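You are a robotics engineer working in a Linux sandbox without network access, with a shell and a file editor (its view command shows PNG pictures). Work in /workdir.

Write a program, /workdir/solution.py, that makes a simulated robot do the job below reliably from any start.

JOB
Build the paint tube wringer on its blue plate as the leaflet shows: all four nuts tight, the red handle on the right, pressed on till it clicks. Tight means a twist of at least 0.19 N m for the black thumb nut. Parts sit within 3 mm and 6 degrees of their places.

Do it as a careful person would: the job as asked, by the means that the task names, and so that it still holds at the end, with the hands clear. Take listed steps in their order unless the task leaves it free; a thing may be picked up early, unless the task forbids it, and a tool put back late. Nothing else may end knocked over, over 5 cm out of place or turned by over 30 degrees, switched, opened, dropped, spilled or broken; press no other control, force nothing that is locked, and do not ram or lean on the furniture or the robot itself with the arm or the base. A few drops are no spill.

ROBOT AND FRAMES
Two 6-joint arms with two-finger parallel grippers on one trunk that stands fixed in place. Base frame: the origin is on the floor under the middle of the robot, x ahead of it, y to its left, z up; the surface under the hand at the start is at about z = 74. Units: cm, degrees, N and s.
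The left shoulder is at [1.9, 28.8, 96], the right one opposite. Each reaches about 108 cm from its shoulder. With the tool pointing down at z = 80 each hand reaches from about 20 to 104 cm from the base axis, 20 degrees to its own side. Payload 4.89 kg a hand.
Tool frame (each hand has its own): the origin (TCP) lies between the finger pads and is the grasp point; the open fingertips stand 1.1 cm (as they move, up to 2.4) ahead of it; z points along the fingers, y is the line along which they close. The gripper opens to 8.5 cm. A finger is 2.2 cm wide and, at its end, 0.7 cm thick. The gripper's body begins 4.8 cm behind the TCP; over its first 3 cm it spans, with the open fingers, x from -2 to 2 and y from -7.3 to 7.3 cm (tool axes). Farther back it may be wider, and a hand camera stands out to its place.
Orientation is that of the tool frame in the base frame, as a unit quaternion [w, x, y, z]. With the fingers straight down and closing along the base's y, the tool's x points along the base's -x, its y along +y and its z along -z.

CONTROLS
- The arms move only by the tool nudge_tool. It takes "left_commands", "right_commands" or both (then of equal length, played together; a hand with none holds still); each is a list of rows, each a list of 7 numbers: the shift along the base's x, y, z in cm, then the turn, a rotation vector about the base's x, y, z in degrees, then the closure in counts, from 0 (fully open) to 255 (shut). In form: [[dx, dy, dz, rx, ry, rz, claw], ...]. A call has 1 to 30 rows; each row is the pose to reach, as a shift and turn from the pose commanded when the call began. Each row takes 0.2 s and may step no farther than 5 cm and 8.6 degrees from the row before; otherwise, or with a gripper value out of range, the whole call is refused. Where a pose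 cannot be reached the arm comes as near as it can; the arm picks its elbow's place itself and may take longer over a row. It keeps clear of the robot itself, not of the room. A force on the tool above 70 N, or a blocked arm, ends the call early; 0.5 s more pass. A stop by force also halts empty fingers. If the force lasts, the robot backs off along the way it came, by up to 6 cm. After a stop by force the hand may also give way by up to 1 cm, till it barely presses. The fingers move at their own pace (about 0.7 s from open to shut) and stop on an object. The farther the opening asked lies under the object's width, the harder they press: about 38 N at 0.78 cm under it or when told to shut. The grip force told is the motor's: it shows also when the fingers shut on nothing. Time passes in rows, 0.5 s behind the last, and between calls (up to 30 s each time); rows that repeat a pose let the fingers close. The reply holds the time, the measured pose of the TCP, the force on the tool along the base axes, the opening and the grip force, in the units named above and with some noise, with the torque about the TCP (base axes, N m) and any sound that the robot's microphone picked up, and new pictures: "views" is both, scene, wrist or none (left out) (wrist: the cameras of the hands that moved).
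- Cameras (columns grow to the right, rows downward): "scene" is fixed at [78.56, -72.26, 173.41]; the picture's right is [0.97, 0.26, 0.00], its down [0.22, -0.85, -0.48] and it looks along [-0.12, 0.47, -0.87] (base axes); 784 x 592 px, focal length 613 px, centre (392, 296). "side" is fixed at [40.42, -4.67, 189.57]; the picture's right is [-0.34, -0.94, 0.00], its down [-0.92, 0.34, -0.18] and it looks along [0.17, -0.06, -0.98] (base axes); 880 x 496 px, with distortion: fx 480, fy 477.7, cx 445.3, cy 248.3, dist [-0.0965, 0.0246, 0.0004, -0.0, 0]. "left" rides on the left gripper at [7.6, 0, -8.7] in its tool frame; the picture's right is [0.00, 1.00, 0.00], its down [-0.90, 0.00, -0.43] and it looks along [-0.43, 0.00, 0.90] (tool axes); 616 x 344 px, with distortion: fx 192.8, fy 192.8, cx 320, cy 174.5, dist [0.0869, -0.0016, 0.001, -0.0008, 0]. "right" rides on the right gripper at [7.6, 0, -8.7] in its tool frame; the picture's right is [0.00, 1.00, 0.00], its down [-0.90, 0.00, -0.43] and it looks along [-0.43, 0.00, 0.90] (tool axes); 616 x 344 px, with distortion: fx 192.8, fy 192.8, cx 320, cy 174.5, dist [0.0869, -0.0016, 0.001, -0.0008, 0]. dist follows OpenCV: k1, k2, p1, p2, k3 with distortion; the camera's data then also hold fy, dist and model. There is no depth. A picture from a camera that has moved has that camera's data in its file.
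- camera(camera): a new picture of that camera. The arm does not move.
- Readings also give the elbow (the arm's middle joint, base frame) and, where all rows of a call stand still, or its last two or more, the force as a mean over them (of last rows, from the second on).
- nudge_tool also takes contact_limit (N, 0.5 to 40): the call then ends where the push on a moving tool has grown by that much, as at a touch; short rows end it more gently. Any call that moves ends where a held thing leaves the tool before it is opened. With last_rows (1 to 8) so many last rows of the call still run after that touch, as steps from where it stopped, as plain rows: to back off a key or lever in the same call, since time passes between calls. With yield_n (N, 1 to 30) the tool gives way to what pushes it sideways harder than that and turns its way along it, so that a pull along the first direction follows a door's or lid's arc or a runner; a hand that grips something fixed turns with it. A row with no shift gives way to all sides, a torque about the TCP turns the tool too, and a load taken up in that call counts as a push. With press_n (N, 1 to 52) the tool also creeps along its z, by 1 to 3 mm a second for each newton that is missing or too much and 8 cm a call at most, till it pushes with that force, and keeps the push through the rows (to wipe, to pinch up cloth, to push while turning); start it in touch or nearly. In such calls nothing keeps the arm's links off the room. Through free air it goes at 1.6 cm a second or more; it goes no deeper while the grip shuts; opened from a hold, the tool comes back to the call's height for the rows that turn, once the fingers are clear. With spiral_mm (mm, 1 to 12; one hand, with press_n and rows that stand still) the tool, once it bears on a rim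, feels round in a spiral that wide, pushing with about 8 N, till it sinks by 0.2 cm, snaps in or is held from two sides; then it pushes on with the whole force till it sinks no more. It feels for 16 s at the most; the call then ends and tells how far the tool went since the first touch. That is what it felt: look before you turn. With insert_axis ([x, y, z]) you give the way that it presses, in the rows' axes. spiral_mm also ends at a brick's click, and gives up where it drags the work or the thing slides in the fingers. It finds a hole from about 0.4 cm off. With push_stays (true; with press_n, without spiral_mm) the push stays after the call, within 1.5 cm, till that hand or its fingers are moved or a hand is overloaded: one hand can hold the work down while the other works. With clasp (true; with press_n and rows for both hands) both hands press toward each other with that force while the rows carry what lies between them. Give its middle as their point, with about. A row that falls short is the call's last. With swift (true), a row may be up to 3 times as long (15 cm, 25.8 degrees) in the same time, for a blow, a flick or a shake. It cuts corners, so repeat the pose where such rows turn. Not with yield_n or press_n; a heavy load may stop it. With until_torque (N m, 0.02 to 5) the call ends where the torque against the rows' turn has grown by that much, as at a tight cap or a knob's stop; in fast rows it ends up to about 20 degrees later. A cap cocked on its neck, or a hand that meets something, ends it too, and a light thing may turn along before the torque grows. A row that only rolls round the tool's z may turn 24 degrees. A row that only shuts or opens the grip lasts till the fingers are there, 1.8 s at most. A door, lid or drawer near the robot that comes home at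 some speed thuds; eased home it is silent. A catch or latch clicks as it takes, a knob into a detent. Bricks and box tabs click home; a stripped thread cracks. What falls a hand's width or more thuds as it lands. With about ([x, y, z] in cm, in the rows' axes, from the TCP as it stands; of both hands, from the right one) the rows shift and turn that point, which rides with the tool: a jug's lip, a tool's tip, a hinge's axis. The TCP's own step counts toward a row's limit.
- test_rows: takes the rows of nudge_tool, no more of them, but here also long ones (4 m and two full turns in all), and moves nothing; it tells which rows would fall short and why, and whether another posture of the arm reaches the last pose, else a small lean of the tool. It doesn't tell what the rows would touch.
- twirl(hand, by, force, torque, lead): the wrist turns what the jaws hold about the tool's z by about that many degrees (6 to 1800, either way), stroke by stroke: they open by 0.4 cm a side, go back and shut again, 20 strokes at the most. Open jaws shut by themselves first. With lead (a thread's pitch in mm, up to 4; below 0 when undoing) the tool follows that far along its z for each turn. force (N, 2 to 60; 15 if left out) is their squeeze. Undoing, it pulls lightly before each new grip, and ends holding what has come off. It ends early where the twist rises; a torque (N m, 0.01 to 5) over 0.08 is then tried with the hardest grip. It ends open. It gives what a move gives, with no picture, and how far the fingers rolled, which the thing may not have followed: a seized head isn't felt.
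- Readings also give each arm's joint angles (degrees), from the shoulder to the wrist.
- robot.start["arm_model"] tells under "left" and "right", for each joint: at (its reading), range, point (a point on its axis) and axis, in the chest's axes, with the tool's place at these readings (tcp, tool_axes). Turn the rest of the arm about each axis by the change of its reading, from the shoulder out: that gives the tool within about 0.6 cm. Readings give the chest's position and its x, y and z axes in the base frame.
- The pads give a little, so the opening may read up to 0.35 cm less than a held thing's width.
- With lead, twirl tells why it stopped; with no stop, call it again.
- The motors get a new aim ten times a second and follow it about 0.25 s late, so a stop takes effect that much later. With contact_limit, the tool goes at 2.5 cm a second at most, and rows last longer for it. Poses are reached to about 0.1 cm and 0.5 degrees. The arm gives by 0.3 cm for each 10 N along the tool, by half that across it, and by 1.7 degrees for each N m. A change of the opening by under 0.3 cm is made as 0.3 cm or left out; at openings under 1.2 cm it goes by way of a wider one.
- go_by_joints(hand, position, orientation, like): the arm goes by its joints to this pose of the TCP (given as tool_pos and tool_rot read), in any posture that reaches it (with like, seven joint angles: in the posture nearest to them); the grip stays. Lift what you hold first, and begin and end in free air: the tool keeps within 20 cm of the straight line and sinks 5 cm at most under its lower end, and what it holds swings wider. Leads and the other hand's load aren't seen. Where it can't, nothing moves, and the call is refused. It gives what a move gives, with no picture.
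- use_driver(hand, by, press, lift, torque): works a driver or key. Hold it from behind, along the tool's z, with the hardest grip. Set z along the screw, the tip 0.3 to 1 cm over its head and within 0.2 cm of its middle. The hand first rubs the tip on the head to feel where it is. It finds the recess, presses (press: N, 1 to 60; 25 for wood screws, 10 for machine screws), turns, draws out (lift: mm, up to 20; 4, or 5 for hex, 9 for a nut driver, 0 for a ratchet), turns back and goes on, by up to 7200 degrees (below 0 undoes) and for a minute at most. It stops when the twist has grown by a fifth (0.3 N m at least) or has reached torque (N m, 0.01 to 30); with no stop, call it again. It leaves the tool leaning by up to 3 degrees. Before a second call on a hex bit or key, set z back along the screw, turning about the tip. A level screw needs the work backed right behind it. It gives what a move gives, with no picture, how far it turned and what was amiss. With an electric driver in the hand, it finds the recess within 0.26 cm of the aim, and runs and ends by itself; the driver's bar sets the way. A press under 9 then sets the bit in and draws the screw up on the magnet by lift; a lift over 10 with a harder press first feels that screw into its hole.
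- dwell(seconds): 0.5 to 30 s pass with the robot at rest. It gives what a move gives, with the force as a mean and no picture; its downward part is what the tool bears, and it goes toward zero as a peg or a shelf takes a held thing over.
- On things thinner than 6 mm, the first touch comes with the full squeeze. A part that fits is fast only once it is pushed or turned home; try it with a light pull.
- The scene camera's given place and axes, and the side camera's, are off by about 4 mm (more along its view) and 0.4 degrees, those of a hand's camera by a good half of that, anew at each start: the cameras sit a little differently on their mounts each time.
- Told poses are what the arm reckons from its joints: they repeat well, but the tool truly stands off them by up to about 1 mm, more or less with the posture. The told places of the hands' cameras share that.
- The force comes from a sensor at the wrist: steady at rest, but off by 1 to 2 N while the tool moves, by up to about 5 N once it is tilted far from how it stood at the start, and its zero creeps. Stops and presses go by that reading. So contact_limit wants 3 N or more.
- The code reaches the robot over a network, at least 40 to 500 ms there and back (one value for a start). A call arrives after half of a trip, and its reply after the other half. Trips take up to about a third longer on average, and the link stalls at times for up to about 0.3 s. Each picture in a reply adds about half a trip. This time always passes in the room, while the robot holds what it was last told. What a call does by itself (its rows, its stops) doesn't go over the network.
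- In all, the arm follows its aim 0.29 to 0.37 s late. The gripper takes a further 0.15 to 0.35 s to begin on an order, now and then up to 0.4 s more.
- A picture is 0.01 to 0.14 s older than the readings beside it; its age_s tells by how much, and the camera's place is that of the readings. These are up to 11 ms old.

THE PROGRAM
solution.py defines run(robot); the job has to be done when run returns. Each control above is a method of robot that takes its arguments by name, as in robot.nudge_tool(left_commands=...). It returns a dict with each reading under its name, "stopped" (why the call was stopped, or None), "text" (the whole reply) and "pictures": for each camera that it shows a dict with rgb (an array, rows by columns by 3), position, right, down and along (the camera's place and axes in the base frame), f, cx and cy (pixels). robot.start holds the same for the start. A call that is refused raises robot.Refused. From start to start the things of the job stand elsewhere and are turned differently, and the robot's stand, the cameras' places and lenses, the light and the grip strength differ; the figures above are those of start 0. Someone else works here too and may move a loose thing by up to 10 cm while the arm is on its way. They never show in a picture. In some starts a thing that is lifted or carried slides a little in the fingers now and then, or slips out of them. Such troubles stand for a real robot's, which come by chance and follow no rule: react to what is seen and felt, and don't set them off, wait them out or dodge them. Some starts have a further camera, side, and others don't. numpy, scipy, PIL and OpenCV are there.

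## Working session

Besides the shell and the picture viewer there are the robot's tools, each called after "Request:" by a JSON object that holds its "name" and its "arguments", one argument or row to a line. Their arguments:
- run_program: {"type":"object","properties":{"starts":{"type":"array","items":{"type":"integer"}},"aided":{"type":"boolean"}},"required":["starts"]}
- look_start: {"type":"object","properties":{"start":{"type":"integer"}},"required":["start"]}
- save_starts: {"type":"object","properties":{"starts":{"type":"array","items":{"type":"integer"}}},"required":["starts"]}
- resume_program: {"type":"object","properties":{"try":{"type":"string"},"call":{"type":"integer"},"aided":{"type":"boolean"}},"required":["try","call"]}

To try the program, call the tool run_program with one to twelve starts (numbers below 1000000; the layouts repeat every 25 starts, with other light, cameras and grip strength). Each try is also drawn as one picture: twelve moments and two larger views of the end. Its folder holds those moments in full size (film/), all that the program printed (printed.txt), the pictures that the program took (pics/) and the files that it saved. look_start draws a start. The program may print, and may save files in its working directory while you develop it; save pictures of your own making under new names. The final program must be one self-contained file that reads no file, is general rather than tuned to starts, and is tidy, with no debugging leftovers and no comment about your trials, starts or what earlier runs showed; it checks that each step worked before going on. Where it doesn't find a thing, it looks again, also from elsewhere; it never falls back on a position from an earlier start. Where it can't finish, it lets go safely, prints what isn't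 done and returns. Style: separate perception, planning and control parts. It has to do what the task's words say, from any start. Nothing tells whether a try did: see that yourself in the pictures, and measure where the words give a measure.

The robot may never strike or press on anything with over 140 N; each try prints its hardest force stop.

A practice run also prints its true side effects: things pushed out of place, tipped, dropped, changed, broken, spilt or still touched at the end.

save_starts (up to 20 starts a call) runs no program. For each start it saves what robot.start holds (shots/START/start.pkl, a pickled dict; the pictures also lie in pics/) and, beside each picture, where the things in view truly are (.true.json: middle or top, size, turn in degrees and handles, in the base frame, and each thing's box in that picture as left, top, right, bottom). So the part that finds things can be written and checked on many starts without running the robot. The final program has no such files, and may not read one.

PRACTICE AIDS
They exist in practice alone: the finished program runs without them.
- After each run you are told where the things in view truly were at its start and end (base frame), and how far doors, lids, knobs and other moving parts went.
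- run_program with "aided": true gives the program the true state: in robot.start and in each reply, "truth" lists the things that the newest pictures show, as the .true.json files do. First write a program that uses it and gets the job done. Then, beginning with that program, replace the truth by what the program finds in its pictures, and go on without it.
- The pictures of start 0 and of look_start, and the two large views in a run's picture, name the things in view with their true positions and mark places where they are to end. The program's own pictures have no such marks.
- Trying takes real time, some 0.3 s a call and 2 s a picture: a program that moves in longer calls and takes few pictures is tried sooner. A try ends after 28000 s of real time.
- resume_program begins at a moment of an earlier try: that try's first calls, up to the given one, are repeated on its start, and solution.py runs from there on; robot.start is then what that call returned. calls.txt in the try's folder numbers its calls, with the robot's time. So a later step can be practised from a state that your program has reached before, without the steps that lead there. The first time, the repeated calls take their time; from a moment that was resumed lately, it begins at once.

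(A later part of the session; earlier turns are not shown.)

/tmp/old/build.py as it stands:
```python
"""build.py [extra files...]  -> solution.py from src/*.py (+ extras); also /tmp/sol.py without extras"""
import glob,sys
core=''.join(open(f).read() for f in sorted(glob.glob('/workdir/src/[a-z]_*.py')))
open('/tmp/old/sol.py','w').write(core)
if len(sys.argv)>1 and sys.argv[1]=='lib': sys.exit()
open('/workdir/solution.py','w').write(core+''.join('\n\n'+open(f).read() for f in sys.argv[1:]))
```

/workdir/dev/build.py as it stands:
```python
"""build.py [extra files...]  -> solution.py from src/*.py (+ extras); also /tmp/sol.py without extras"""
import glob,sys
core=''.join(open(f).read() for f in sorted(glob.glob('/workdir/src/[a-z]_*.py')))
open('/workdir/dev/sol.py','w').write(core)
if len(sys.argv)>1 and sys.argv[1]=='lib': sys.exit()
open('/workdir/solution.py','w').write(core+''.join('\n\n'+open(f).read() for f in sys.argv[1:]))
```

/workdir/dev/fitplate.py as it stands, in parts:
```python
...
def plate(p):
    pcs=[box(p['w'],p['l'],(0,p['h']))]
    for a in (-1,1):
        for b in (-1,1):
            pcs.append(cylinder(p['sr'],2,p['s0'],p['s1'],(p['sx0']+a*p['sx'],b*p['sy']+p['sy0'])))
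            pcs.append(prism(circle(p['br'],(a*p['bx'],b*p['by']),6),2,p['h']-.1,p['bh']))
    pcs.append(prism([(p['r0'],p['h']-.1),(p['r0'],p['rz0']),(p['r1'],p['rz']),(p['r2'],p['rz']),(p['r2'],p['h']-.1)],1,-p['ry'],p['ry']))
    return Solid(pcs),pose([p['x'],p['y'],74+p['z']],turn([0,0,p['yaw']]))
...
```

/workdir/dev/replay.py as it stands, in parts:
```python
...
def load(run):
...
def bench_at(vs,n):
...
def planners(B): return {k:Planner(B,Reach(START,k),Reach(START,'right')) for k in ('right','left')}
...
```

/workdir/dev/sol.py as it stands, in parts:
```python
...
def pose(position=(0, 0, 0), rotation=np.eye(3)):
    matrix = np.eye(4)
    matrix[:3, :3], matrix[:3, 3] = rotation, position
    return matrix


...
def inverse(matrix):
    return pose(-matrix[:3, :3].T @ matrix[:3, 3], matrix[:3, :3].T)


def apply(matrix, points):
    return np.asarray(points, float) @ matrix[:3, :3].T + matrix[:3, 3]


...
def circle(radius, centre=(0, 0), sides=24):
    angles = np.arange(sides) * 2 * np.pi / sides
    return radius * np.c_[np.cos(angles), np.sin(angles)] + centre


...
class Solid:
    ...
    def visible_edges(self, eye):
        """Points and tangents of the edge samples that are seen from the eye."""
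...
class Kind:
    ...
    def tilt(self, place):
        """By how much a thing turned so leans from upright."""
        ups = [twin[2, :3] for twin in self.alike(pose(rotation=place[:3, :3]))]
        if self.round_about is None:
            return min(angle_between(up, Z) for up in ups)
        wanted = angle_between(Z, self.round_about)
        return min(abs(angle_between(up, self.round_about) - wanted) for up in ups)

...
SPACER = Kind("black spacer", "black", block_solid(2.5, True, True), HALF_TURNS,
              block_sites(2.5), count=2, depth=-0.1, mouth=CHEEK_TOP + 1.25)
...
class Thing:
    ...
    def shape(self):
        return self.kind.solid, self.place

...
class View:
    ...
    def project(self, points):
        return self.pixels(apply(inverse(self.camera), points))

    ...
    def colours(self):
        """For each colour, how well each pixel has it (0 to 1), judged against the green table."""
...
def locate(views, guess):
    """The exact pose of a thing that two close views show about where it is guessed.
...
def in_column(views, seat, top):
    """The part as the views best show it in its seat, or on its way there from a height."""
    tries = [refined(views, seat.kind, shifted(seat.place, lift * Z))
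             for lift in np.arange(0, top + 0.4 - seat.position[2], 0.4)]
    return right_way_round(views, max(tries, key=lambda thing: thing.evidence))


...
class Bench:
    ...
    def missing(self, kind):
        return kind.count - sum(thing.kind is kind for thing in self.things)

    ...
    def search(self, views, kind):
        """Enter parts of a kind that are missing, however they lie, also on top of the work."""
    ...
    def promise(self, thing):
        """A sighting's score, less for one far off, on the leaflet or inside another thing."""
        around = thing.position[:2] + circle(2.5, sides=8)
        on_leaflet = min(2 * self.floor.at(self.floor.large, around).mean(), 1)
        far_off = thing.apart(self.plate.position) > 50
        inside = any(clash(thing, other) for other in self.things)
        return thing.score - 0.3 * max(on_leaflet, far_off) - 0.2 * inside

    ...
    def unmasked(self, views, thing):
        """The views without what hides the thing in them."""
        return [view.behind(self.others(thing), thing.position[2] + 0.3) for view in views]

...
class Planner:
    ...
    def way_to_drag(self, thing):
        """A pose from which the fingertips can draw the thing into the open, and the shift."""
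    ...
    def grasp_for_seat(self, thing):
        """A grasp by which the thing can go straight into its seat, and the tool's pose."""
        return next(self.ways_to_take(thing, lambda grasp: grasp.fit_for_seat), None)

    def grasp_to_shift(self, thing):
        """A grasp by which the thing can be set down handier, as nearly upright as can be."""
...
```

```bash
cd /workdir && cat runs/029_start132/printed.txt | cut -c1-200; n=$(grep -n "DROP" runs/029_start132/trace.txt | tail -1 | cut -d: -f1); sed -n "$((n-3)),$((n+130))p" runs/029_start132/trace.txt | grep -v "look_from" | cut -c1-220
```

```text
(drop cheek)
cheek: it has slipped out of the fingers
(drop cheek)
cheek: it has slipped out of the fingers
(drop bronze block)
bronze block: it has slipped out of the fingers
(drop silver roller)
silver roller: it has slipped out of the fingers
(drop black spacer)
black spacer: it has slipped out of the fingers
black spacer: the right arm fell short (stopped in row 2 (right hand): the force on the tool changed by as much as was asked; the commanded pose now lies on the row's line, as far along as the tool go
black spacer: the right arm fell short (stopped in row 1 (right hand): the force on the tool changed by as much as was asked; the commanded pose now lies on the row's line, as far along as the tool go
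black spacer: the right arm fell short (stopped in row 2 (right hand): the force on the tool changed by as much as was asked; the commanded pose now lies on the row's line, as far along as the tool go
black spacer: the right arm fell short (stopped in row 2 (right hand): the force on the tool changed by as much as was asked; the commanded pose now lies on the row's line, as far along as the tool go
black spacer: the right arm fell short (stopped in row 2 (right hand): the force on the tool changed by as much as was asked; the commanded pose now lies on the row's line, as far along as the tool go
black spacer: the right arm fell short (stopped in row 2 (right hand): the force on the tool changed by as much as was asked; the commanded pose now lies on the row's line, as far along as the tool go
black spacer: the right arm fell short (stopped in row 2 (right hand): the force on the tool changed by as much as was asked; the commanded pose now lies on the row's line, as far along as the tool go
black spacer: the right arm fell short (stopped in row 2 (right hand): the force on the tool changed by as much as was asked; the commanded pose now lies on the row's line, as far along as the tool go
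black spacer: the right arm fell short (stopped in row 2 (right hand): the force on the tool changed by as much as was asked; the commanded pose now lies on the row's line, as far along as the tool go
black spacer: the right arm fell short (stopped in row 2 (right hand): the force on the tool changed by as much as was asked; the commanded pose now lies on the row's line, as far along as the tool go
black spacer: the right arm fell short (stopped in row 2 (right hand): the force on the tool changed by as much as was asked; the commanded pose now lies on the row's line, as far along as the tool go
black spacer: the right arm fell short (stopped in row 2 (right hand): the force on the tool changed by as much as was asked; the commanded pose now lies on the row's line, as far along as the tool go
black spacer: the right arm fell short (stopped in row 2 (right hand): the force on the tool changed by as much as was asked; the commanded pose now lies on the row's line, as far along as the tool go
black spacer: the right arm fell short (stopped in row 2 (right hand): the force on the tool changed by as much as was asked; the commanded pose now lies on the row's line, as far along as the tool go
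black spacer: the right arm fell short (stopped in row 1 (right hand): the force on the tool changed by as much as was asked; the commanded pose now lies on the row's line, as far along as the tool go
black spacer: the right arm fell short (stopped in row 2 (right hand): the force on the tool changed by as much as was asked; the commanded pose now lies on the row's line, as far along as the tool go
black spacer: the right arm fell short (stopped in row 2 (right hand): the force on the tool changed by as much as was asked; the commanded pose now lies on the row's line, as far along as the tool go
black spacer: the right arm fell short (stopped in row 2 (right hand): the force on the tool changed by as much as was asked; the commanded pose now lies on the row's line, as far along as the tool go
black spacer: the right arm fell short (stopped in row 2 (right hand): the force on the tool changed by as much as was asked; the commanded pose now lies on the row's line, as far along as the tool go
Stopped: the black spacer could not be fitted. Not done: black spacer, black spacer, gold roller, white block, white block, red bar, red bar, thumb nut, thumb nut, thumb nut, thumb nut, red handle
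calls 896 time 1975.5 cpu 319
   = in_fingers black spacer d[-0.06  0.01  0.1 ] r[-0.   -1.2   0.02] hits0.75 TRUE-[-0.09 -0.07 -0.05] tilt 0 cpu0.0
#372 876s r fetch>pick_up>lift_out>move [ 88.4  -18.45  79.89] yaw46 ln0 F [-0.2 -0.1 -1.2] w 2.41 
   = seat_pose [  78.55  -18.67   80.91   -0.06 -179.96   -0.  ] cpu0.0
   ! DROP black spacer
#373 880s r fit>lower_into>line_up>go>move [ 78.52 -18.72  90.34] yaw-0 ln0 F [ 0.5 -0.3 -0.8] w 3.35 
#374 882s r fit>lower_into>line_up>go>move [ 78.52 -18.72  90.33] yaw-0 ln0 F [ 0.5 -0.3 -0.7] w 3.35 
#375 883s r fit>lower_into>line_up>go>move [ 78.52 -18.72  90.33] yaw-0 ln0 F [ 0.5 -0.3 -0.8] w 0.0 
   ! TROUBLE it has slipped out of the fingers
#376 884s r recover>withdraw>move [ 78.52 -18.72  90.33] yaw-0 ln0 F [ 0.5 -0.4 -0.7] w 1.4 
   = in_column black spacer [ 78.3  -18.77  81.54   3.15 -31.21  -5.68] tilt31 sc0.55 ev18 TRUE-[-0.1   0.07 -0.14] tilt 39 cpu1.6
   = search 
      black spacer [70.11 -7.77 75.41 -0.   -0.   71.88] tilt0 sc0.71 ev333 TRUE-[-0.01 -0.03 -0.21] tilt 0 cpu6.2
   = locate black spacer [ 70.13  -7.76  75.44 146.09 105.16  -0.  ] tilt0 sc0.80 ev288 TRUE-[-0.03 -0.04 -0.24] tilt 0 cpu4.5
   = grasp_for_seat [Grasp([  0.     0.     2.47   0.   180.     0.  ] w2.4 o3.6 seat1), [  70.13   -7.76   77.91  105.16 -146.09    0.  ]] cpu0.1
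#395 939s r fetch>pick_up>grip [70.13 -7.82 83.39] yaw28 ln0 F [ 0.2  0.1 -0.5] w 3.64 
#396 941s r fetch>pick_up>go>move [70.07 -7.73 83.37] yaw71 ln0 F [ 0.   0.2 -0.6] w 3.64 
#397 943s r fetch>pick_up>go>creep>move [70.18 -7.69 81.92] yaw72 ln0 F [ 0.4 -0.1 -0.4] w 3.64 
#398 944s r fetch>pick_up>look [70.18 -7.69 81.93] yaw72 ln0 F [ 0.2 -0.2 -0.5] w 3.64 
   = seen_again black spacer [ 70.13  -7.71  75.44 146.09 105.16  -0.  ] tilt0 sc0.88 ev0 TRUE-[-0.03 -0.09 -0.24] tilt 0 cpu0.0
#399 945s r fetch>pick_up>settle>creep>move [70.11 -7.74 81.16] yaw72 ln0 F [ 0.6  0.1 -0.7] w 3.64 
#400 946s r fetch>pick_up>settle>creep>move [70.11 -7.75 81.05] yaw71 ln0 F [ 0.   0.1 -0.5] w 3.64 
#401 947s r fetch>pick_up>settle>creep>move [70.12 -7.75 81.14] yaw72 ln0 F [ 0.   0.1 -0.7] w 3.68 
#402 949s r fetch>pick_up>feel [70.22 -7.68 77.92] yaw72 ln0 F [ 0.  -0.1 -0.3] w 3.64 
#403 951s r fetch>pick_up>squeeze>grip [70.22 -7.67 77.94] yaw72 ln0 F [0.2 0.2 0.1] w 2.41 
#404 952s r fetch>pick_up>look [70.22 -7.67 77.94] yaw72 ln0 F [ 0.   0.1 -0.3] w 2.41 
   = in_fingers black spacer d[-0.05 -0.    0.13] r[ 0.01 -0.53 -0.03] hits0.73 TRUE-[-0.11 -0.1  -0.02] tilt 0 cpu0.0
#405 954s r fetch>pick_up>lift_out>move [70.19 -7.66 79.91] yaw72 ln0 F [ 0.  -0.4 -1.1] w 2.41 
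   = seat_pose [ 78.59 -18.67  80.94   0.06 179.77  -0.  ] cpu0.0
#406 957s r fit>lower_into>line_up>go>move [ 78.56 -18.64  90.24] yaw0 ln0 F [-0.2  0.4 -0.7] w 2.41 
#407 960s r fit>lower_into>line_up>go>creep>move [ 78.54 -18.68  86.65] yaw-0 ln0 F [-2.7 -0.1  6.4] w 2.41 
#408 961s r fit>lower_into>line_up>allow_for_slide>look [ 78.53 -18.68  86.64] yaw0 ln0 F [-2.7 -0.1  6.2] w 2.41 
   = in_fingers black spacer d[ 0.03  0.   -0.03] r[ 0.04 -1.07 -0.03] hits0.64 TRUE-[-0.09 -0.03 -0.05] tilt 0 cpu0.0
   = in_fingers black spacer d[ 0.01  0.   -0.35] r[ 0.04 -1.06 -0.03] hits0.64 TRUE-[-0.11 -0.03 -0.02] tilt 0 cpu0.0
   = in_fingers black spacer d[-0.02  0.   -0.14] r[ 0.01 -1.78 -0.  ] hits0.47 TRUE-[-0.14 -0.03  0.54] tilt 0 cpu0.0
   = in_fingers black spacer d[-0.06 -0.   -0.02] r[ 0.01 -1.98 -0.  ] hits0.37 TRUE-[-0.18 -0.03  1.  ] tilt 0 cpu0.0
   = slide np.float64(0.021777769034019803) cpu0.1
   = seat_pose [ 78.59 -18.67  80.94   0.06 179.77  -0.  ] cpu0.0
#409 962s r fit>lower_into>line_up>settle>creep>move [ 78.56 -18.66  86.66] yaw0 ln0 F [-1.  -0.1  2.7] w 2.41 ['stopped in row 2 (right hand): the force on the tool changed by as much as was asked; the commanded pose no
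   ! TROUBLE the right arm fell short (stopped in row 2 (right hand): the force on the tool changed by as much as was asked; the commanded pose now lies on the row's line, as far along as the tool got)
#410 964s r recover>lift_out>move [ 78.54 -18.71  88.53] yaw-0 ln0 F [-0.1 -0.2 -1.4] w 2.41 
   = set_down_pose [ 63.06 -23.    77.84   0.   179.77   0.  ] cpu0.0
#411 966s r recover>set_down>go>move [ 63.09 -22.94  88.52] yaw0 ln0 F [ 0.3  0.1 -0.4] w 2.41 
#412 970s r recover>set_down>go>creep>move [ 63.08 -23.09  80.91] yaw0 ln0 F [-0.1 -0.3 -0.7] w 2.41 
#413 971s r recover>set_down>look [ 63.08 -23.09  80.92] yaw0 ln0 F [ 0.   0.1 -0.7] w 2.41 
#414 975s r recover>set_down>lower_and_leave>feel [ 63.13 -23.09  77.91] yaw0 ln0 F [0.2 0.2 0. ] w 2.41 ['stopped in row 15 (right hand): the force on the tool changed by as much as was asked; the commanded pose now ']
#415 976s r recover>set_down>lower_and_leave>let_go>grip [ 63.12 -23.09  77.91] yaw-0 ln0 F [-0.2  0.1 -0.6] w 3.24 
#416 978s r recover>set_down>lower_and_leave>withdraw>move [ 63.09 -23.1   80.41] yaw0 ln0 F [ 0.2 -0.3 -0.8] w 3.24 
   = locate black spacer [ 62.99 -23.09  75.4    0.    -0.     0.17] tilt0 sc0.82 ev297 TRUE-[-0.09 -0.01 -0.2 ] tilt 0 cpu5.2
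   = grasp_for_seat [Grasp([  0.     0.     2.47   0.   180.     0.  ] w2.4 o3.6 seat1), [ 62.99 -23.09  77.88  -0.27 180.     0.  ]] cpu0.1
#422 997s r fetch>pick_up>grip [ 63.08 -23.07  83.48] yaw18 ln0 F [ 0.1 -0.1 -0.8] w 3.64 
#423 998s r fetch>pick_up>go>move [ 62.96 -23.07  83.48] yaw0 ln0 F [ 0.2  0.2 -0.6] w 3.64 
#424 1000s r fetch>pick_up>go>creep>move [ 62.99 -23.09  81.82] yaw-0 ln0 F [ 0.4  0.2 -0.4] w 3.64 
#425 1001s r fetch>pick_up>look [ 63.   -23.09  81.84] yaw-0 ln0 F [ 0.4  0.2 -0.4] w 3.64 
   = seen_again black spacer [ 63.01 -23.08  75.4    0.    -0.    -0.14] tilt0 sc0.82 ev0 TRUE-[-0.11 -0.02 -0.2 ] tilt 0 cpu0.0
#426 1002s r fetch>pick_up>settle>creep>move [ 63.   -23.09  81.1 ] yaw-0 ln0 F [ 0.1 -0.3 -0.1] w 3.64 
#427 1005s r fetch>pick_up>feel [ 63.05 -23.06  77.88] yaw-0 ln0 F [ 0.2 -0.3 -0.3] w 3.64 
#428 1006s r fetch>pick_up>squeeze>grip [ 63.05 -23.06  77.87] yaw-0 ln0 F [-0.1 -0.2 -0.2] w 2.41 
#429 1007s r fetch>pick_up>look [ 63.05 -23.06  77.87] yaw-0 ln0 F [ 0.1 -0.2 -0.1] w 2.41 
   = in_fingers black spacer d[-0.06  0.01  0.08] r[ 0.01 -0.9  -0.03] hits0.75 TRUE-[-0.17 -0.05 -0.01] tilt 0 cpu0.0
#430 1009s r fetch>pick_up>lift_out>move [ 63.01 -23.07  79.82] yaw-0 ln0 F [ 0.  -0.3 -1. ] w 2.41 
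   = seat_pose [ 78.58 -18.67  80.93   0.06 179.89  -0.  ] cpu0.0
#431 1012s r fit>lower_into>line_up>go>move [ 78.61 -18.65  90.33] yaw0 ln0 F [-0.5 -0.2 -0.8] w 2.41 
#432 1014s r fit>lower_into>line_up>go>creep>move [ 78.56 -18.65  86.58] yaw-0 ln0 F [-1.  -0.3  5.2] w 2.41 
#433 1015s r fit>lower_into>line_up>allow_for_slide>look [ 78.56 -18.64  86.58] yaw-0 ln0 F [-1.  -0.2  5.1] w 2.41 
   = in_fingers black spacer d[ 0.   -0.    0.01] r[ 0.02  0.35 -0.02] hits0.64 TRUE-[-0.16 -0.06 -0.02] tilt 0 cpu0.0
   = in_fingers black spacer d[-0.02 -0.   -0.31] r[ 0.02  0.33 -0.02] hits0.64 TRUE-[-0.19 -0.06  0.01] tilt 0 cpu0.0
   = in_fingers black spacer d[-0.04 -0.   -0.13] r[ 0.01 -0.67 -0.  ] hits0.46 TRUE-[-0.2  -0.06  0.54] tilt 0 cpu0.0
   = in_fingers black spacer d[ 0.07 -0.01  0.38] r[ 0.01  2.58 -0.01] hits0.43 TRUE-[-0.29 -0.06 -1.19] tilt 39 cpu0.0
   = slide np.float64(0.009575156365590377) cpu0.1
   = seat_pose [ 78.58 -18.67  80.93   0.06 179.89  -0.  ] cpu0.0
#434 1017s r fit>lower_into>line_up>settle>creep>move [ 78.58 -18.65  86.58] yaw0 ln0 F [ 0.2 -0.1  1.7] w 2.41 ['stopped in row 1 (right hand): the force on the tool changed by as much as was asked; the commanded pose n
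   ! TROUBLE the right arm fell short (stopped in row 1 (right hand): the force on the tool changed by as much as was asked; the commanded pose now lies on the row's line, as far along as the tool got)
#435 1018s r recover>lift_out>move [ 78.54 -18.66  88.52] yaw0 ln0 F [ 0.1  0.2 -0.8] w 2.41 
   = set_down_pose [ 63.04 -23.    77.83   0.   179.89   0.  ] cpu0.0
#436 1021s r recover>set_down>go>move [ 63.   -23.05  88.52] yaw0 ln0 F [ 0.4 -0.2 -0.7] w 2.41 
#437 1025s r recover>set_down>go>creep>move [ 63.04 -22.99  80.8 ] yaw0 ln0 F [-0.1 -0.1 -0.1] w 2.41 
#438 1026s r recover>set_down>look [ 63.04 -22.99  80.8 ] yaw0 ln0 F [ 0.  -0.1 -0.3] w 2.41 
#439 1029s r recover>set_down>lower_and_leave>feel [ 63.09 -22.96  77.84] yaw0 ln0 F [-0.3 -0.1  0.4] w 2.41 ['stopped in row 15 (right hand): the force on the tool changed by as much as was asked; the commanded pose now
#440 1030s r recover>set_down>lower_and_leave>let_go>grip [ 63.09 -22.96  77.84] yaw0 ln0 F [-0.2 -0.4 -0.1] w 3.24 
#441 1032s r recover>set_down>lower_and_leave>withdraw>move [ 63.05 -22.98  80.32] yaw-0 ln0 F [ 0.1 -0.1 -0.7] w 3.24 
   = locate black spacer [ 63.04 -22.97  75.4    0.    -0.     0.02] tilt0 sc0.81 ev284 TRUE-[-0.04 -0.03 -0.2 ] tilt 0 cpu4.9
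   = grasp_for_seat [Grasp([  0.     0.     2.47   0.   180.     0.  ] w2.4 o3.6 seat1), [ 63.04 -22.97  77.87  -0.03 180.     0.  ]] cpu0.1
#447 1050s r fetch>pick_up>grip [ 63.08 -22.97  83.41] yaw19 ln0 F [ 0.   0.  -0.4] w 3.64 
#448 1052s r fetch>pick_up>go>move [ 62.97 -23.    83.41] yaw-0 ln0 F [ 0.1 -0.3 -0.3] w 3.64 
#449 1054s r fetch>pick_up>go>creep>move [ 63.06 -22.95  81.82] yaw0 ln0 F [-0.1 -0.2 -0.2] w 3.64 
#450 1054s r fetch>pick_up>look [ 63.07 -22.95  81.83] yaw0 ln0 F [-0.2 -0.3  0.2] w 3.64 
   = seen_again black spacer [ 63.03 -22.96  75.4   -0.    -0.     0.01] tilt0 sc0.79 ev0 TRUE-[-0.03 -0.04 -0.2 ] tilt 0 cpu0.0
#451 1056s r fetch>pick_up>settle>creep>move [ 63.08 -22.96  81.11] yaw0 ln0 F [ 0.1 -0.1  0.2] w 3.64 
#452 1057s r fetch>pick_up>settle>creep>move [ 62.97 -23.    81.11] yaw-0 ln0 F [0.1 0.  0. ] w 3.68 
#453 1058s r fetch>pick_up>settle>creep>move [ 63.06 -22.95  81.01] yaw0 ln0 F [ 0.1 -0.2 -0.2] w 3.64 
#454 1060s r fetch>pick_up>feel [ 63.   -22.94  77.87] yaw0 ln0 F [-0.1 -0.1  0. ] w 3.64 
#455 1062s r fetch>pick_up>squeeze>grip [ 63.   -22.94  77.88] yaw0 ln0 F [ 0.1 -0.2  0. ] w 2.41 
#456 1063s r fetch>pick_up>look [ 63.   -22.94  77.88] yaw0 ln0 F [ 0.  -0.2  0. ] w 2.41 
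   = in_fingers black spacer d[-0.05  0.01  0.04] r[-0.02 -1.92  0.05] hits0.76 TRUE-[-0.07 -0.07 -0.07] tilt 0 cpu0.0
#457 1064s r fetch>pick_up>lift_out>move [ 63.03 -22.97  79.91] yaw0 ln0 F [ 0.2 -0.1 -0.6] w 2.41 
   = seat_pose [ 78.5  -18.67  80.93   0.06 179.89  -0.  ] cpu0.0
#458 1067s r fit>lower_into>line_up>go>move [ 78.53 -18.6   90.22] yaw0 ln0 F [ 0.  -0.3 -0.9] w 2.41 
#459 1070s r fit>lower_into>line_up>go>creep>move [ 78.47 -18.72  86.58] yaw-0 ln0 F [-1.3  0.5  6.3] w 2.41 
#460 1071s r fit>lower_into>line_up>allow_for_slide>look [ 78.48 -18.72  86.58] yaw-0 ln0 F [-1.   0.3  6.1] w 2.41 
   = in_fingers black spacer d[-0. -0.  0.] r[-0.04 -0.02  0.02] hits0.65 TRUE-[-0.06 -0.09 -0.17] tilt 0 cpu0.0
   = in_fingers black spacer d[-0.02 -0.   -0.32] r[-0.04  0.05  0.02] hits0.65 TRUE-[-0.08 -0.09 -0.14] tilt 0 cpu0.0
   = in_fingers black spacer d[-0.02  0.   -0.12] r[-0.03  0.78  0.  ] hits0.46 TRUE-[-0.09 -0.09  0.41] tilt 0 cpu0.0
   = in_fingers black spacer d[0.04 0.   0.42] r[-0.01  1.51  0.02] hits0.42 TRUE-[-0.33  0.01 -1.2 ] tilt 34 cpu0.0
   = slide np.float64(-9.194280578451537e-05) cpu0.1
   = seat_pose [ 78.5  -18.67  80.93   0.06 179.89  -0.  ] cpu0.0
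#461 1072s r fit>lower_into>line_up>settle>creep>move [ 78.52 -18.73  86.59] yaw-0 ln1 F [-0.2  0.   2.8] w 2.41 ['stopped in row 2 (right hand): the force on the tool changed by as much as was asked; the commanded pose 
```

```bash
cd /workdir && cat dev/replay.py dev/mkresume.py dev/ed.py; n=$(grep -n "DROP" runs/029_start132/trace.txt | tail -1 | cut -d: -f1); sed -n "$((n)),$((n+30))p" runs/029_start132/trace.txt | cut -c1-170
```

```text
import sys; sys.path.insert(0,'/workdir/dev')
from tools import *
import gzip
K={k.name:k for k in PARTS+[BOARD,PLATE,CRADLE]}
START=pickle.load(open('/workdir/shots/0/start.pkl','rb'))
def load(run):
    f=glob.glob(f'/workdir/runs/{run}*/views.pkl')[0] if '/' not in run else run
    out=[]
    for d in pickle.load(gzip.open(f) if open(f,'rb').read(2)==b'\x1f\x8b' else open(f,'rb')):
        pic=dict(d['pic']); pic['rgb']=cv2.imdecode(pic['rgb'],1)
        v=View.from_hand(pic,d['pos'],d['mount'],d['opening']); v.__dict__.update({k:d[k] for k in d if k not in('pic','opening')}); out.append(v)
    final={v.side:v.mount for v in out}
    for v in out: v.camera=v.tool@final[v.side]
    return out
def bench_at(vs,n):
    v=[v for v in vs if v.n<=n][-1]
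    a,b=[[Thing(K[k],p,sc) for k,p,sc in l] for l in v.bench[:2]]
    B=Bench(a[0]); B.fixed,B.loose=a,b
    if len(v.bench)>2:
        B.floor.cells,B.floor.large,h=v.bench[2]; B.floor.heights=h.astype(float)
    else:
        first=[u for u in vs if u.bench][0]
        B.floor.update([u for u in vs if 'survey' in u.tag and not u.bench],[Thing(K[k],p) for l in first.bench[:2] for k,p,_ in l])
        B.floor.update([u for u in vs if u.n<=n][-2:],B.things)
    return B
def planners(B): return {k:Planner(B,Reach(START,k),Reach(START,'right')) for k in ('right','left')}
def floor_im(B,k=3):
    F=B.floor; pal=np.array([(120,200,120),(60,120,190),(0,0,255),(200,200,200),(60,60,60)],np.uint8)
    a=pal[F.cells]; b=cv2.applyColorMap(np.clip(F.heights*20,0,255).astype(np.uint8),cv2.COLORMAP_JET)
    ims=[cv2.resize(x,None,fx=k,fy=k,interpolation=cv2.INTER_NEAREST) for x in (a,b)]
    for im in ims:
        for t in B.things:
            c=((np.vstack(t.pieces)[:,:2]-F.CORNER)/F.CELL+.5)*k
            cv2.polylines(im,[cv2.convexHull(c[:,::-1].astype(np.int32))],True,(255,255,255) if im is ims[1] else (0,0,0))
    return [x[::-1,::-1].copy() for x in ims]
"""mkresume.py run n [drag] -> builds solution.py that resumes with the logged state of that run at call n"""
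import sys,base64,zlib,subprocess; sys.path.insert(0,'/workdir/dev')
from replay import *
run_,n=sys.argv[1],int(sys.argv[2])
vs=load(run_); v=[v for v in vs if v.n<=n][-1]
S=dict(mounts={u.side:u.mount.tolist() for u in vs},fixed=[(k,p.tolist(),float(s)) for k,p,s in v.bench[0]],loose=[(k,p.tolist(),float(s)) for k,p,s in v.bench[1]],floor=[a.astype(float).tolist() for a in v.bench[2]],side=v.side)
blob=base64.b64encode(zlib.compress(json.dumps(S).encode())).decode()
open('/tmp/resume_extra.py','w').write('''
import base64, zlib, json
_ST = json.loads(zlib.decompress(base64.b64decode(%r)))
def _set_up(self):
    K = {k.name: k for k in PARTS + [BOARD, PLATE, CRADLE]}; h = self.hands
    a, b = [[Thing(K[k], np.array(p), s) for k, p, s in _ST[key]] for key in ('fixed', 'loose')]
    h.bench = B = Bench(a[0]); B.fixed, B.loose = a, b
    c, l, hh = map(np.array, _ST['floor']); B.floor.cells, B.floor.large, B.floor.heights = c.astype(np.uint8), l > 0, hh
    for arm in (h.left, h.right): arm.mount = np.array(_ST['mounts'][arm.side]); arm.claw = claw_for(arm.opening)
    h.working = getattr(h, _ST['side'])
Scout.set_up = _set_up
_bi = Builder.__init__
def _bi2(self, robot):
    _bi(self, robot); del self.to_do[:sum(k not in ('plate', 'board', 'cradle') for k, _, _ in _ST['fixed'])]
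    del self.to_do[%d:]
Builder.__init__ = _bi2
''' % (blob, int(sys.argv[4]) if len(sys.argv)>4 else 99) + ('''
_sh = Builder.shift; _first = [1]
def _sh2(self, thing): return False if _first and _first.pop() else _sh(self, thing)
Builder.shift = _sh2
''' if len(sys.argv)>3 and sys.argv[3]=='drag' else ''))
subprocess.run(['python','/workdir/dev/build.py','/workdir/dev/log.py','/tmp/resume_extra.py'])
B,P,D,C='/workdir/src/b_parts.py','/workdir/src/c_perception.py','/workdir/src/d_planning.py','/workdir/src/e_control.py'
def sub(p,old,new):
    s=open(p).read(); assert s.count(old)==1,(p,old,s.count(old)); open(p,'w').write(s.replace(old,new))
   ! DROP black spacer
#373 880s r fit>lower_into>line_up>go>move [ 78.52 -18.72  90.34] yaw-0 ln0 F [ 0.5 -0.3 -0.8] w 3.35 
#374 882s r fit>lower_into>line_up>go>move [ 78.52 -18.72  90.33] yaw-0 ln0 F [ 0.5 -0.3 -0.7] w 3.35 
#375 883s r fit>lower_into>line_up>go>move [ 78.52 -18.72  90.33] yaw-0 ln0 F [ 0.5 -0.3 -0.8] w 0.0 
   ! TROUBLE it has slipped out of the fingers
#376 884s r recover>withdraw>move [ 78.52 -18.72  90.33] yaw-0 ln0 F [ 0.5 -0.4 -0.7] w 1.4 
#377 888s r look_into>look_from>go>move [ 78.5  -18.72  90.31] yaw90 ln0 F [ 0.4 -0.2 -0.6] w 1.4 
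#378 890s r look_into>look_from>go>creep>move [ 78.51 -18.62  86.63] yaw90 ln0 F [ 0.1 -0.2 -0.5] w 1.4 
#379 892s r look_into>look_from>grip [ 78.51 -18.62  86.63] yaw90 ln0 F [ 0.1 -0.1 -0.6] w 8.52 
#380 893s r look_into>look_from>look [ 78.5  -18.62  86.63] yaw90 ln0 F [ 0.2 -0.1 -0.6] w 8.52 
#381 898s r look_into>look_from>go>move [ 78.56 -18.66  86.6 ] yaw-75 ln0 F [ 0.  -0.2 -0.8] w 8.52 
#382 900s r look_into>look_from>go>move [ 78.56 -18.65  86.6 ] yaw-90 ln0 F [ 0.2 -0.2 -0.9] w 8.52 
#383 900s r look_into>look_from>look [ 78.56 -18.65  86.6 ] yaw-90 ln0 F [ 0.4 -0.2 -0.6] w 8.52 
   = in_column black spacer [ 78.3  -18.77  81.54   3.15 -31.21  -5.68] tilt31 sc0.55 ev18 TRUE-[-0.1   0.07 -0.14] tilt 39 cpu1.6
#384 904s r find>look_around>look_from>go>move [ 78.55 -18.79  89.11] yaw-92 ln0 F [ 0.1  0.  -0.6] w 8.52 
#385 904s r find>look_around>look_from>look [ 78.54 -18.79  89.11] yaw-92 ln0 F [ 0.3  0.  -0.6] w 8.52 
#386 909s r find>look_around>look_from>go>move [ 78.47 -18.71  89.12] yaw18 ln0 F [ 0.1 -0.3 -0.8] w 8.52 
#387 910s r find>look_around>look_from>look [ 78.47 -18.71  89.12] yaw18 ln0 F [ 0.1 -0.2 -0.8] w 8.52 
#388 914s r find>look_around>look_from>go>move [ 78.52 -18.69  89.13] yaw128 ln0 F [-0.1 -0.4 -0.8] w 8.52 
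#389 915s r find>look_around>look_from>look [ 78.52 -18.69  89.13] yaw128 ln0 F [ 0.1 -0.4 -0.7] w 8.52 
   = search 
      black spacer [70.11 -7.77 75.41 -0.   -0.   71.88] tilt0 sc0.71 ev333 TRUE-[-0.01 -0.03 -0.21] tilt 0 cpu6.2
#390 923s r find>inspect>look_from>go>move [70.08 -7.74 89.1 ] yaw148 ln0 F [ 0.6 -0.4 -0.8] w 8.52 
#391 926s r find>inspect>look_from>go>creep>move [70.13 -7.8  83.43] yaw148 ln0 F [-0.1 -0.4 -0.2] w 8.52 
#392 927s r find>inspect>look_from>look [70.13 -7.8  83.44] yaw148 ln0 F [ 0.  -0.6 -0.4] w 8.52 
#393 932s r find>inspect>look_from>go>move [70.13 -7.81 83.39] yaw28 ln0 F [ 0.3 -0.1 -0.4] w 8.52 
#394 932s r find>inspect>look_from>look [70.13 -7.82 83.39] yaw28 ln0 F [ 0.3 -0.1 -0.5] w 8.52 
   = locate black spacer [ 70.13  -7.76  75.44 146.09 105.16  -0.  ] tilt0 sc0.80 ev288 TRUE-[-0.03 -0.04 -0.24] tilt 0 cpu4.5
   = grasp_for_seat [Grasp([  0.     0.     2.47   0.   180.     0.  ] w2.4 o3.6 seat1), [  70.13   -7.76   77.91  105.16 -146.09    0.  ]] cpu0.1
#395 939s r fetch>pick_up>grip [70.13 -7.82 83.39] yaw28 ln0 F [ 0.2  0.1 -0.5] w 3.64 
#396 941s r fetch>pick_up>go>move [70.07 -7.73 83.37] yaw71 ln0 F [ 0.   0.2 -0.6] w 3.64 
```

```bash
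cd /workdir && export OMP_NUM_THREADS=1 && python dev/build.py lib && cat > /tmp/t1.py <<'E'
import sys; sys.path.insert(0,'/workdir/dev')
from replay import *
np.set_printoptions(precision=2,suppress=True)
vs=load('029_start132')
B=bench_at(vs,383)
seat=Thing(SPACER,B.plate.place@pose((1,5.3,4.35)))
ims=[]
for ns in ((380,383),(385,387,389)):
    V=[v for v in vs if v.n in ns]
    U=B.unmasked(V,seat)
    f=in_column(U,seat,B.level+SPACER.mouth)
    print(ns,'in_column',f.position,SPACER.tilt(f.place),f.score,f.evidence)
    g=locate(B.unmasked(V,f),f)
    print('   locate',g.position,SPACER.tilt(g.place),g.score,g.evidence)
    for v in V:
        im=v.rgb.copy()
        pts,_=g.kind.solid.visible_edges(apply(inverse(g.place),v.eye))
        c=v.project(g.position).astype(int)
        im=cv2.resize(im,None,fx=3,fy=3,interpolation=cv2.INTER_CUBIC)
        for p in v.project(apply(g.place,pts))[::2]: cv2.circle(im,tuple(((p+.5)*3).astype(int)),1,(255,0,255),-1)
        x,y=np.clip(c*3,200,np.array(im.shape[1::-1])-200)
        ims.append(im[y-200:y+200,x-200:x+200])
    P=planners(B)['right']
    B.loose.append(g)
    print('   seat grasp',P.grasp_for_seat(g) is not None,'shift',P.grasp_to_shift(g) is not None, 'drag',P.way_to_drag(g) is not None)
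    B.loose.pop()
cv2.imwrite('/tmp/a.png',np.hstack(ims)[...,::-1])
E
timeout 500 python -u /tmp/t1.py
```

```text
(380, 383) in_column [ 78.3  -18.77  81.54] 31.351458116641655 0.5520090019634435 18.337640303582052
   locate [ 78.18 -18.68  81.59] 38.466314088208634 0.7035732119242221 195.92812417735811
   seat grasp True shift True drag True
(385, 387, 389) in_column [ 78.21 -18.66  81.6 ] 37.942930244254725 0.7229837477193327 107.26464858567161
   locate [ 78.21 -18.67  81.6 ] 38.075002275910016 0.6792660211345685 253.03077347248436
   seat grasp True shift True drag True
```

View /tmp/a.png

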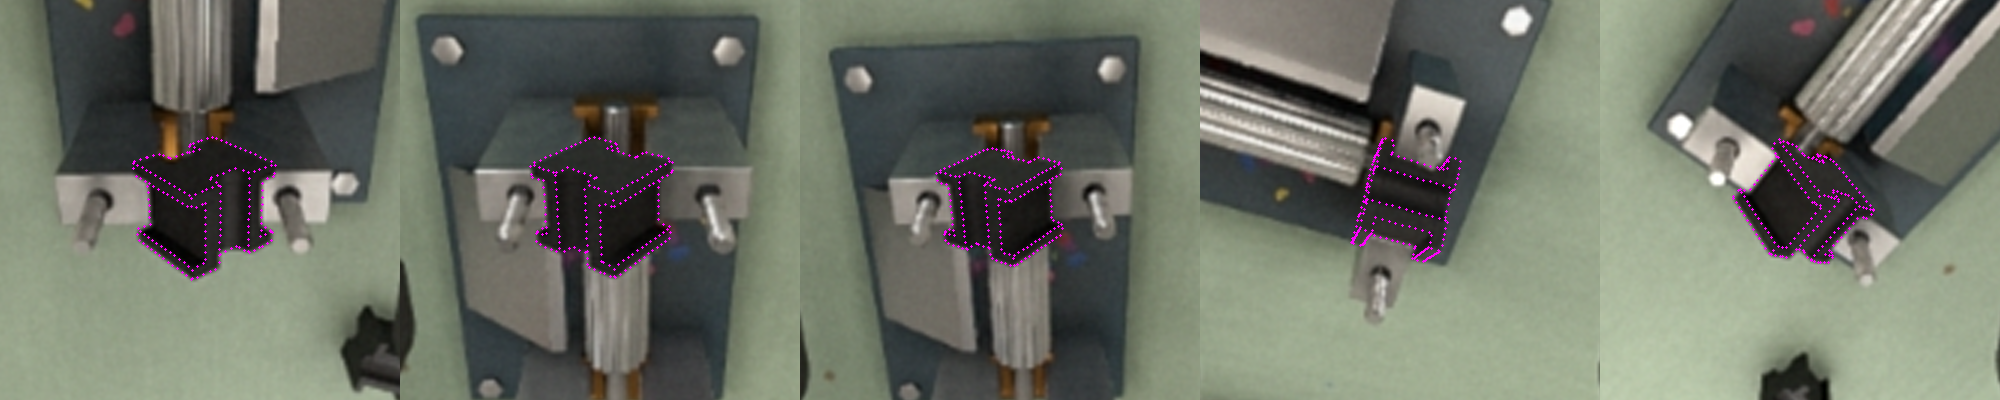

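```bash
cd /workdir && export OMP_NUM_THREADS=1 && cat > /tmp/t2.py <<'E'
import sys; sys.path.insert(0,'/workdir/dev')
from replay import *
np.set_printoptions(precision=2,suppress=True)
vs=load('029_start132')
B=bench_at(vs,389)
V=[v for v in vs if v.n in (385,387,389)]
print([(t.kind.name,t.position) for t in B.loose if t.kind is SPACER], B.missing(SPACER))
B.search(V,SPACER)
for t in B.leads: print(t.position,SPACER.tilt(t.place),round(t.score,2),round(B.promise(t),2))
ims=[np.hstack([v.rgb,(np.dstack([v.colours['black']]*3)*255).astype(np.uint8)]) for v in V]
cv2.imwrite('/tmp/a.png',np.vstack(ims)[...,::-1])
E
timeout 500 python -u /tmp/t2.py
```

```text
[('black spacer', array([70.11, -7.77, 75.41]))] 1
[70.15 -7.76 75.46] 0.00011459665254114654 0.8 0.6
[ 78.18 -18.86  81.07] 89.99999999999852 0.42 0.22
[106.28 -44.11  75.11] 0.00011459665254114654 0.4 0.1
[ 76.82 -21.24  75.74] 89.9999999999606 0.28 0.08
[ 78.13 -18.69  81.51] 89.99999999995822 0.44 0.24
```

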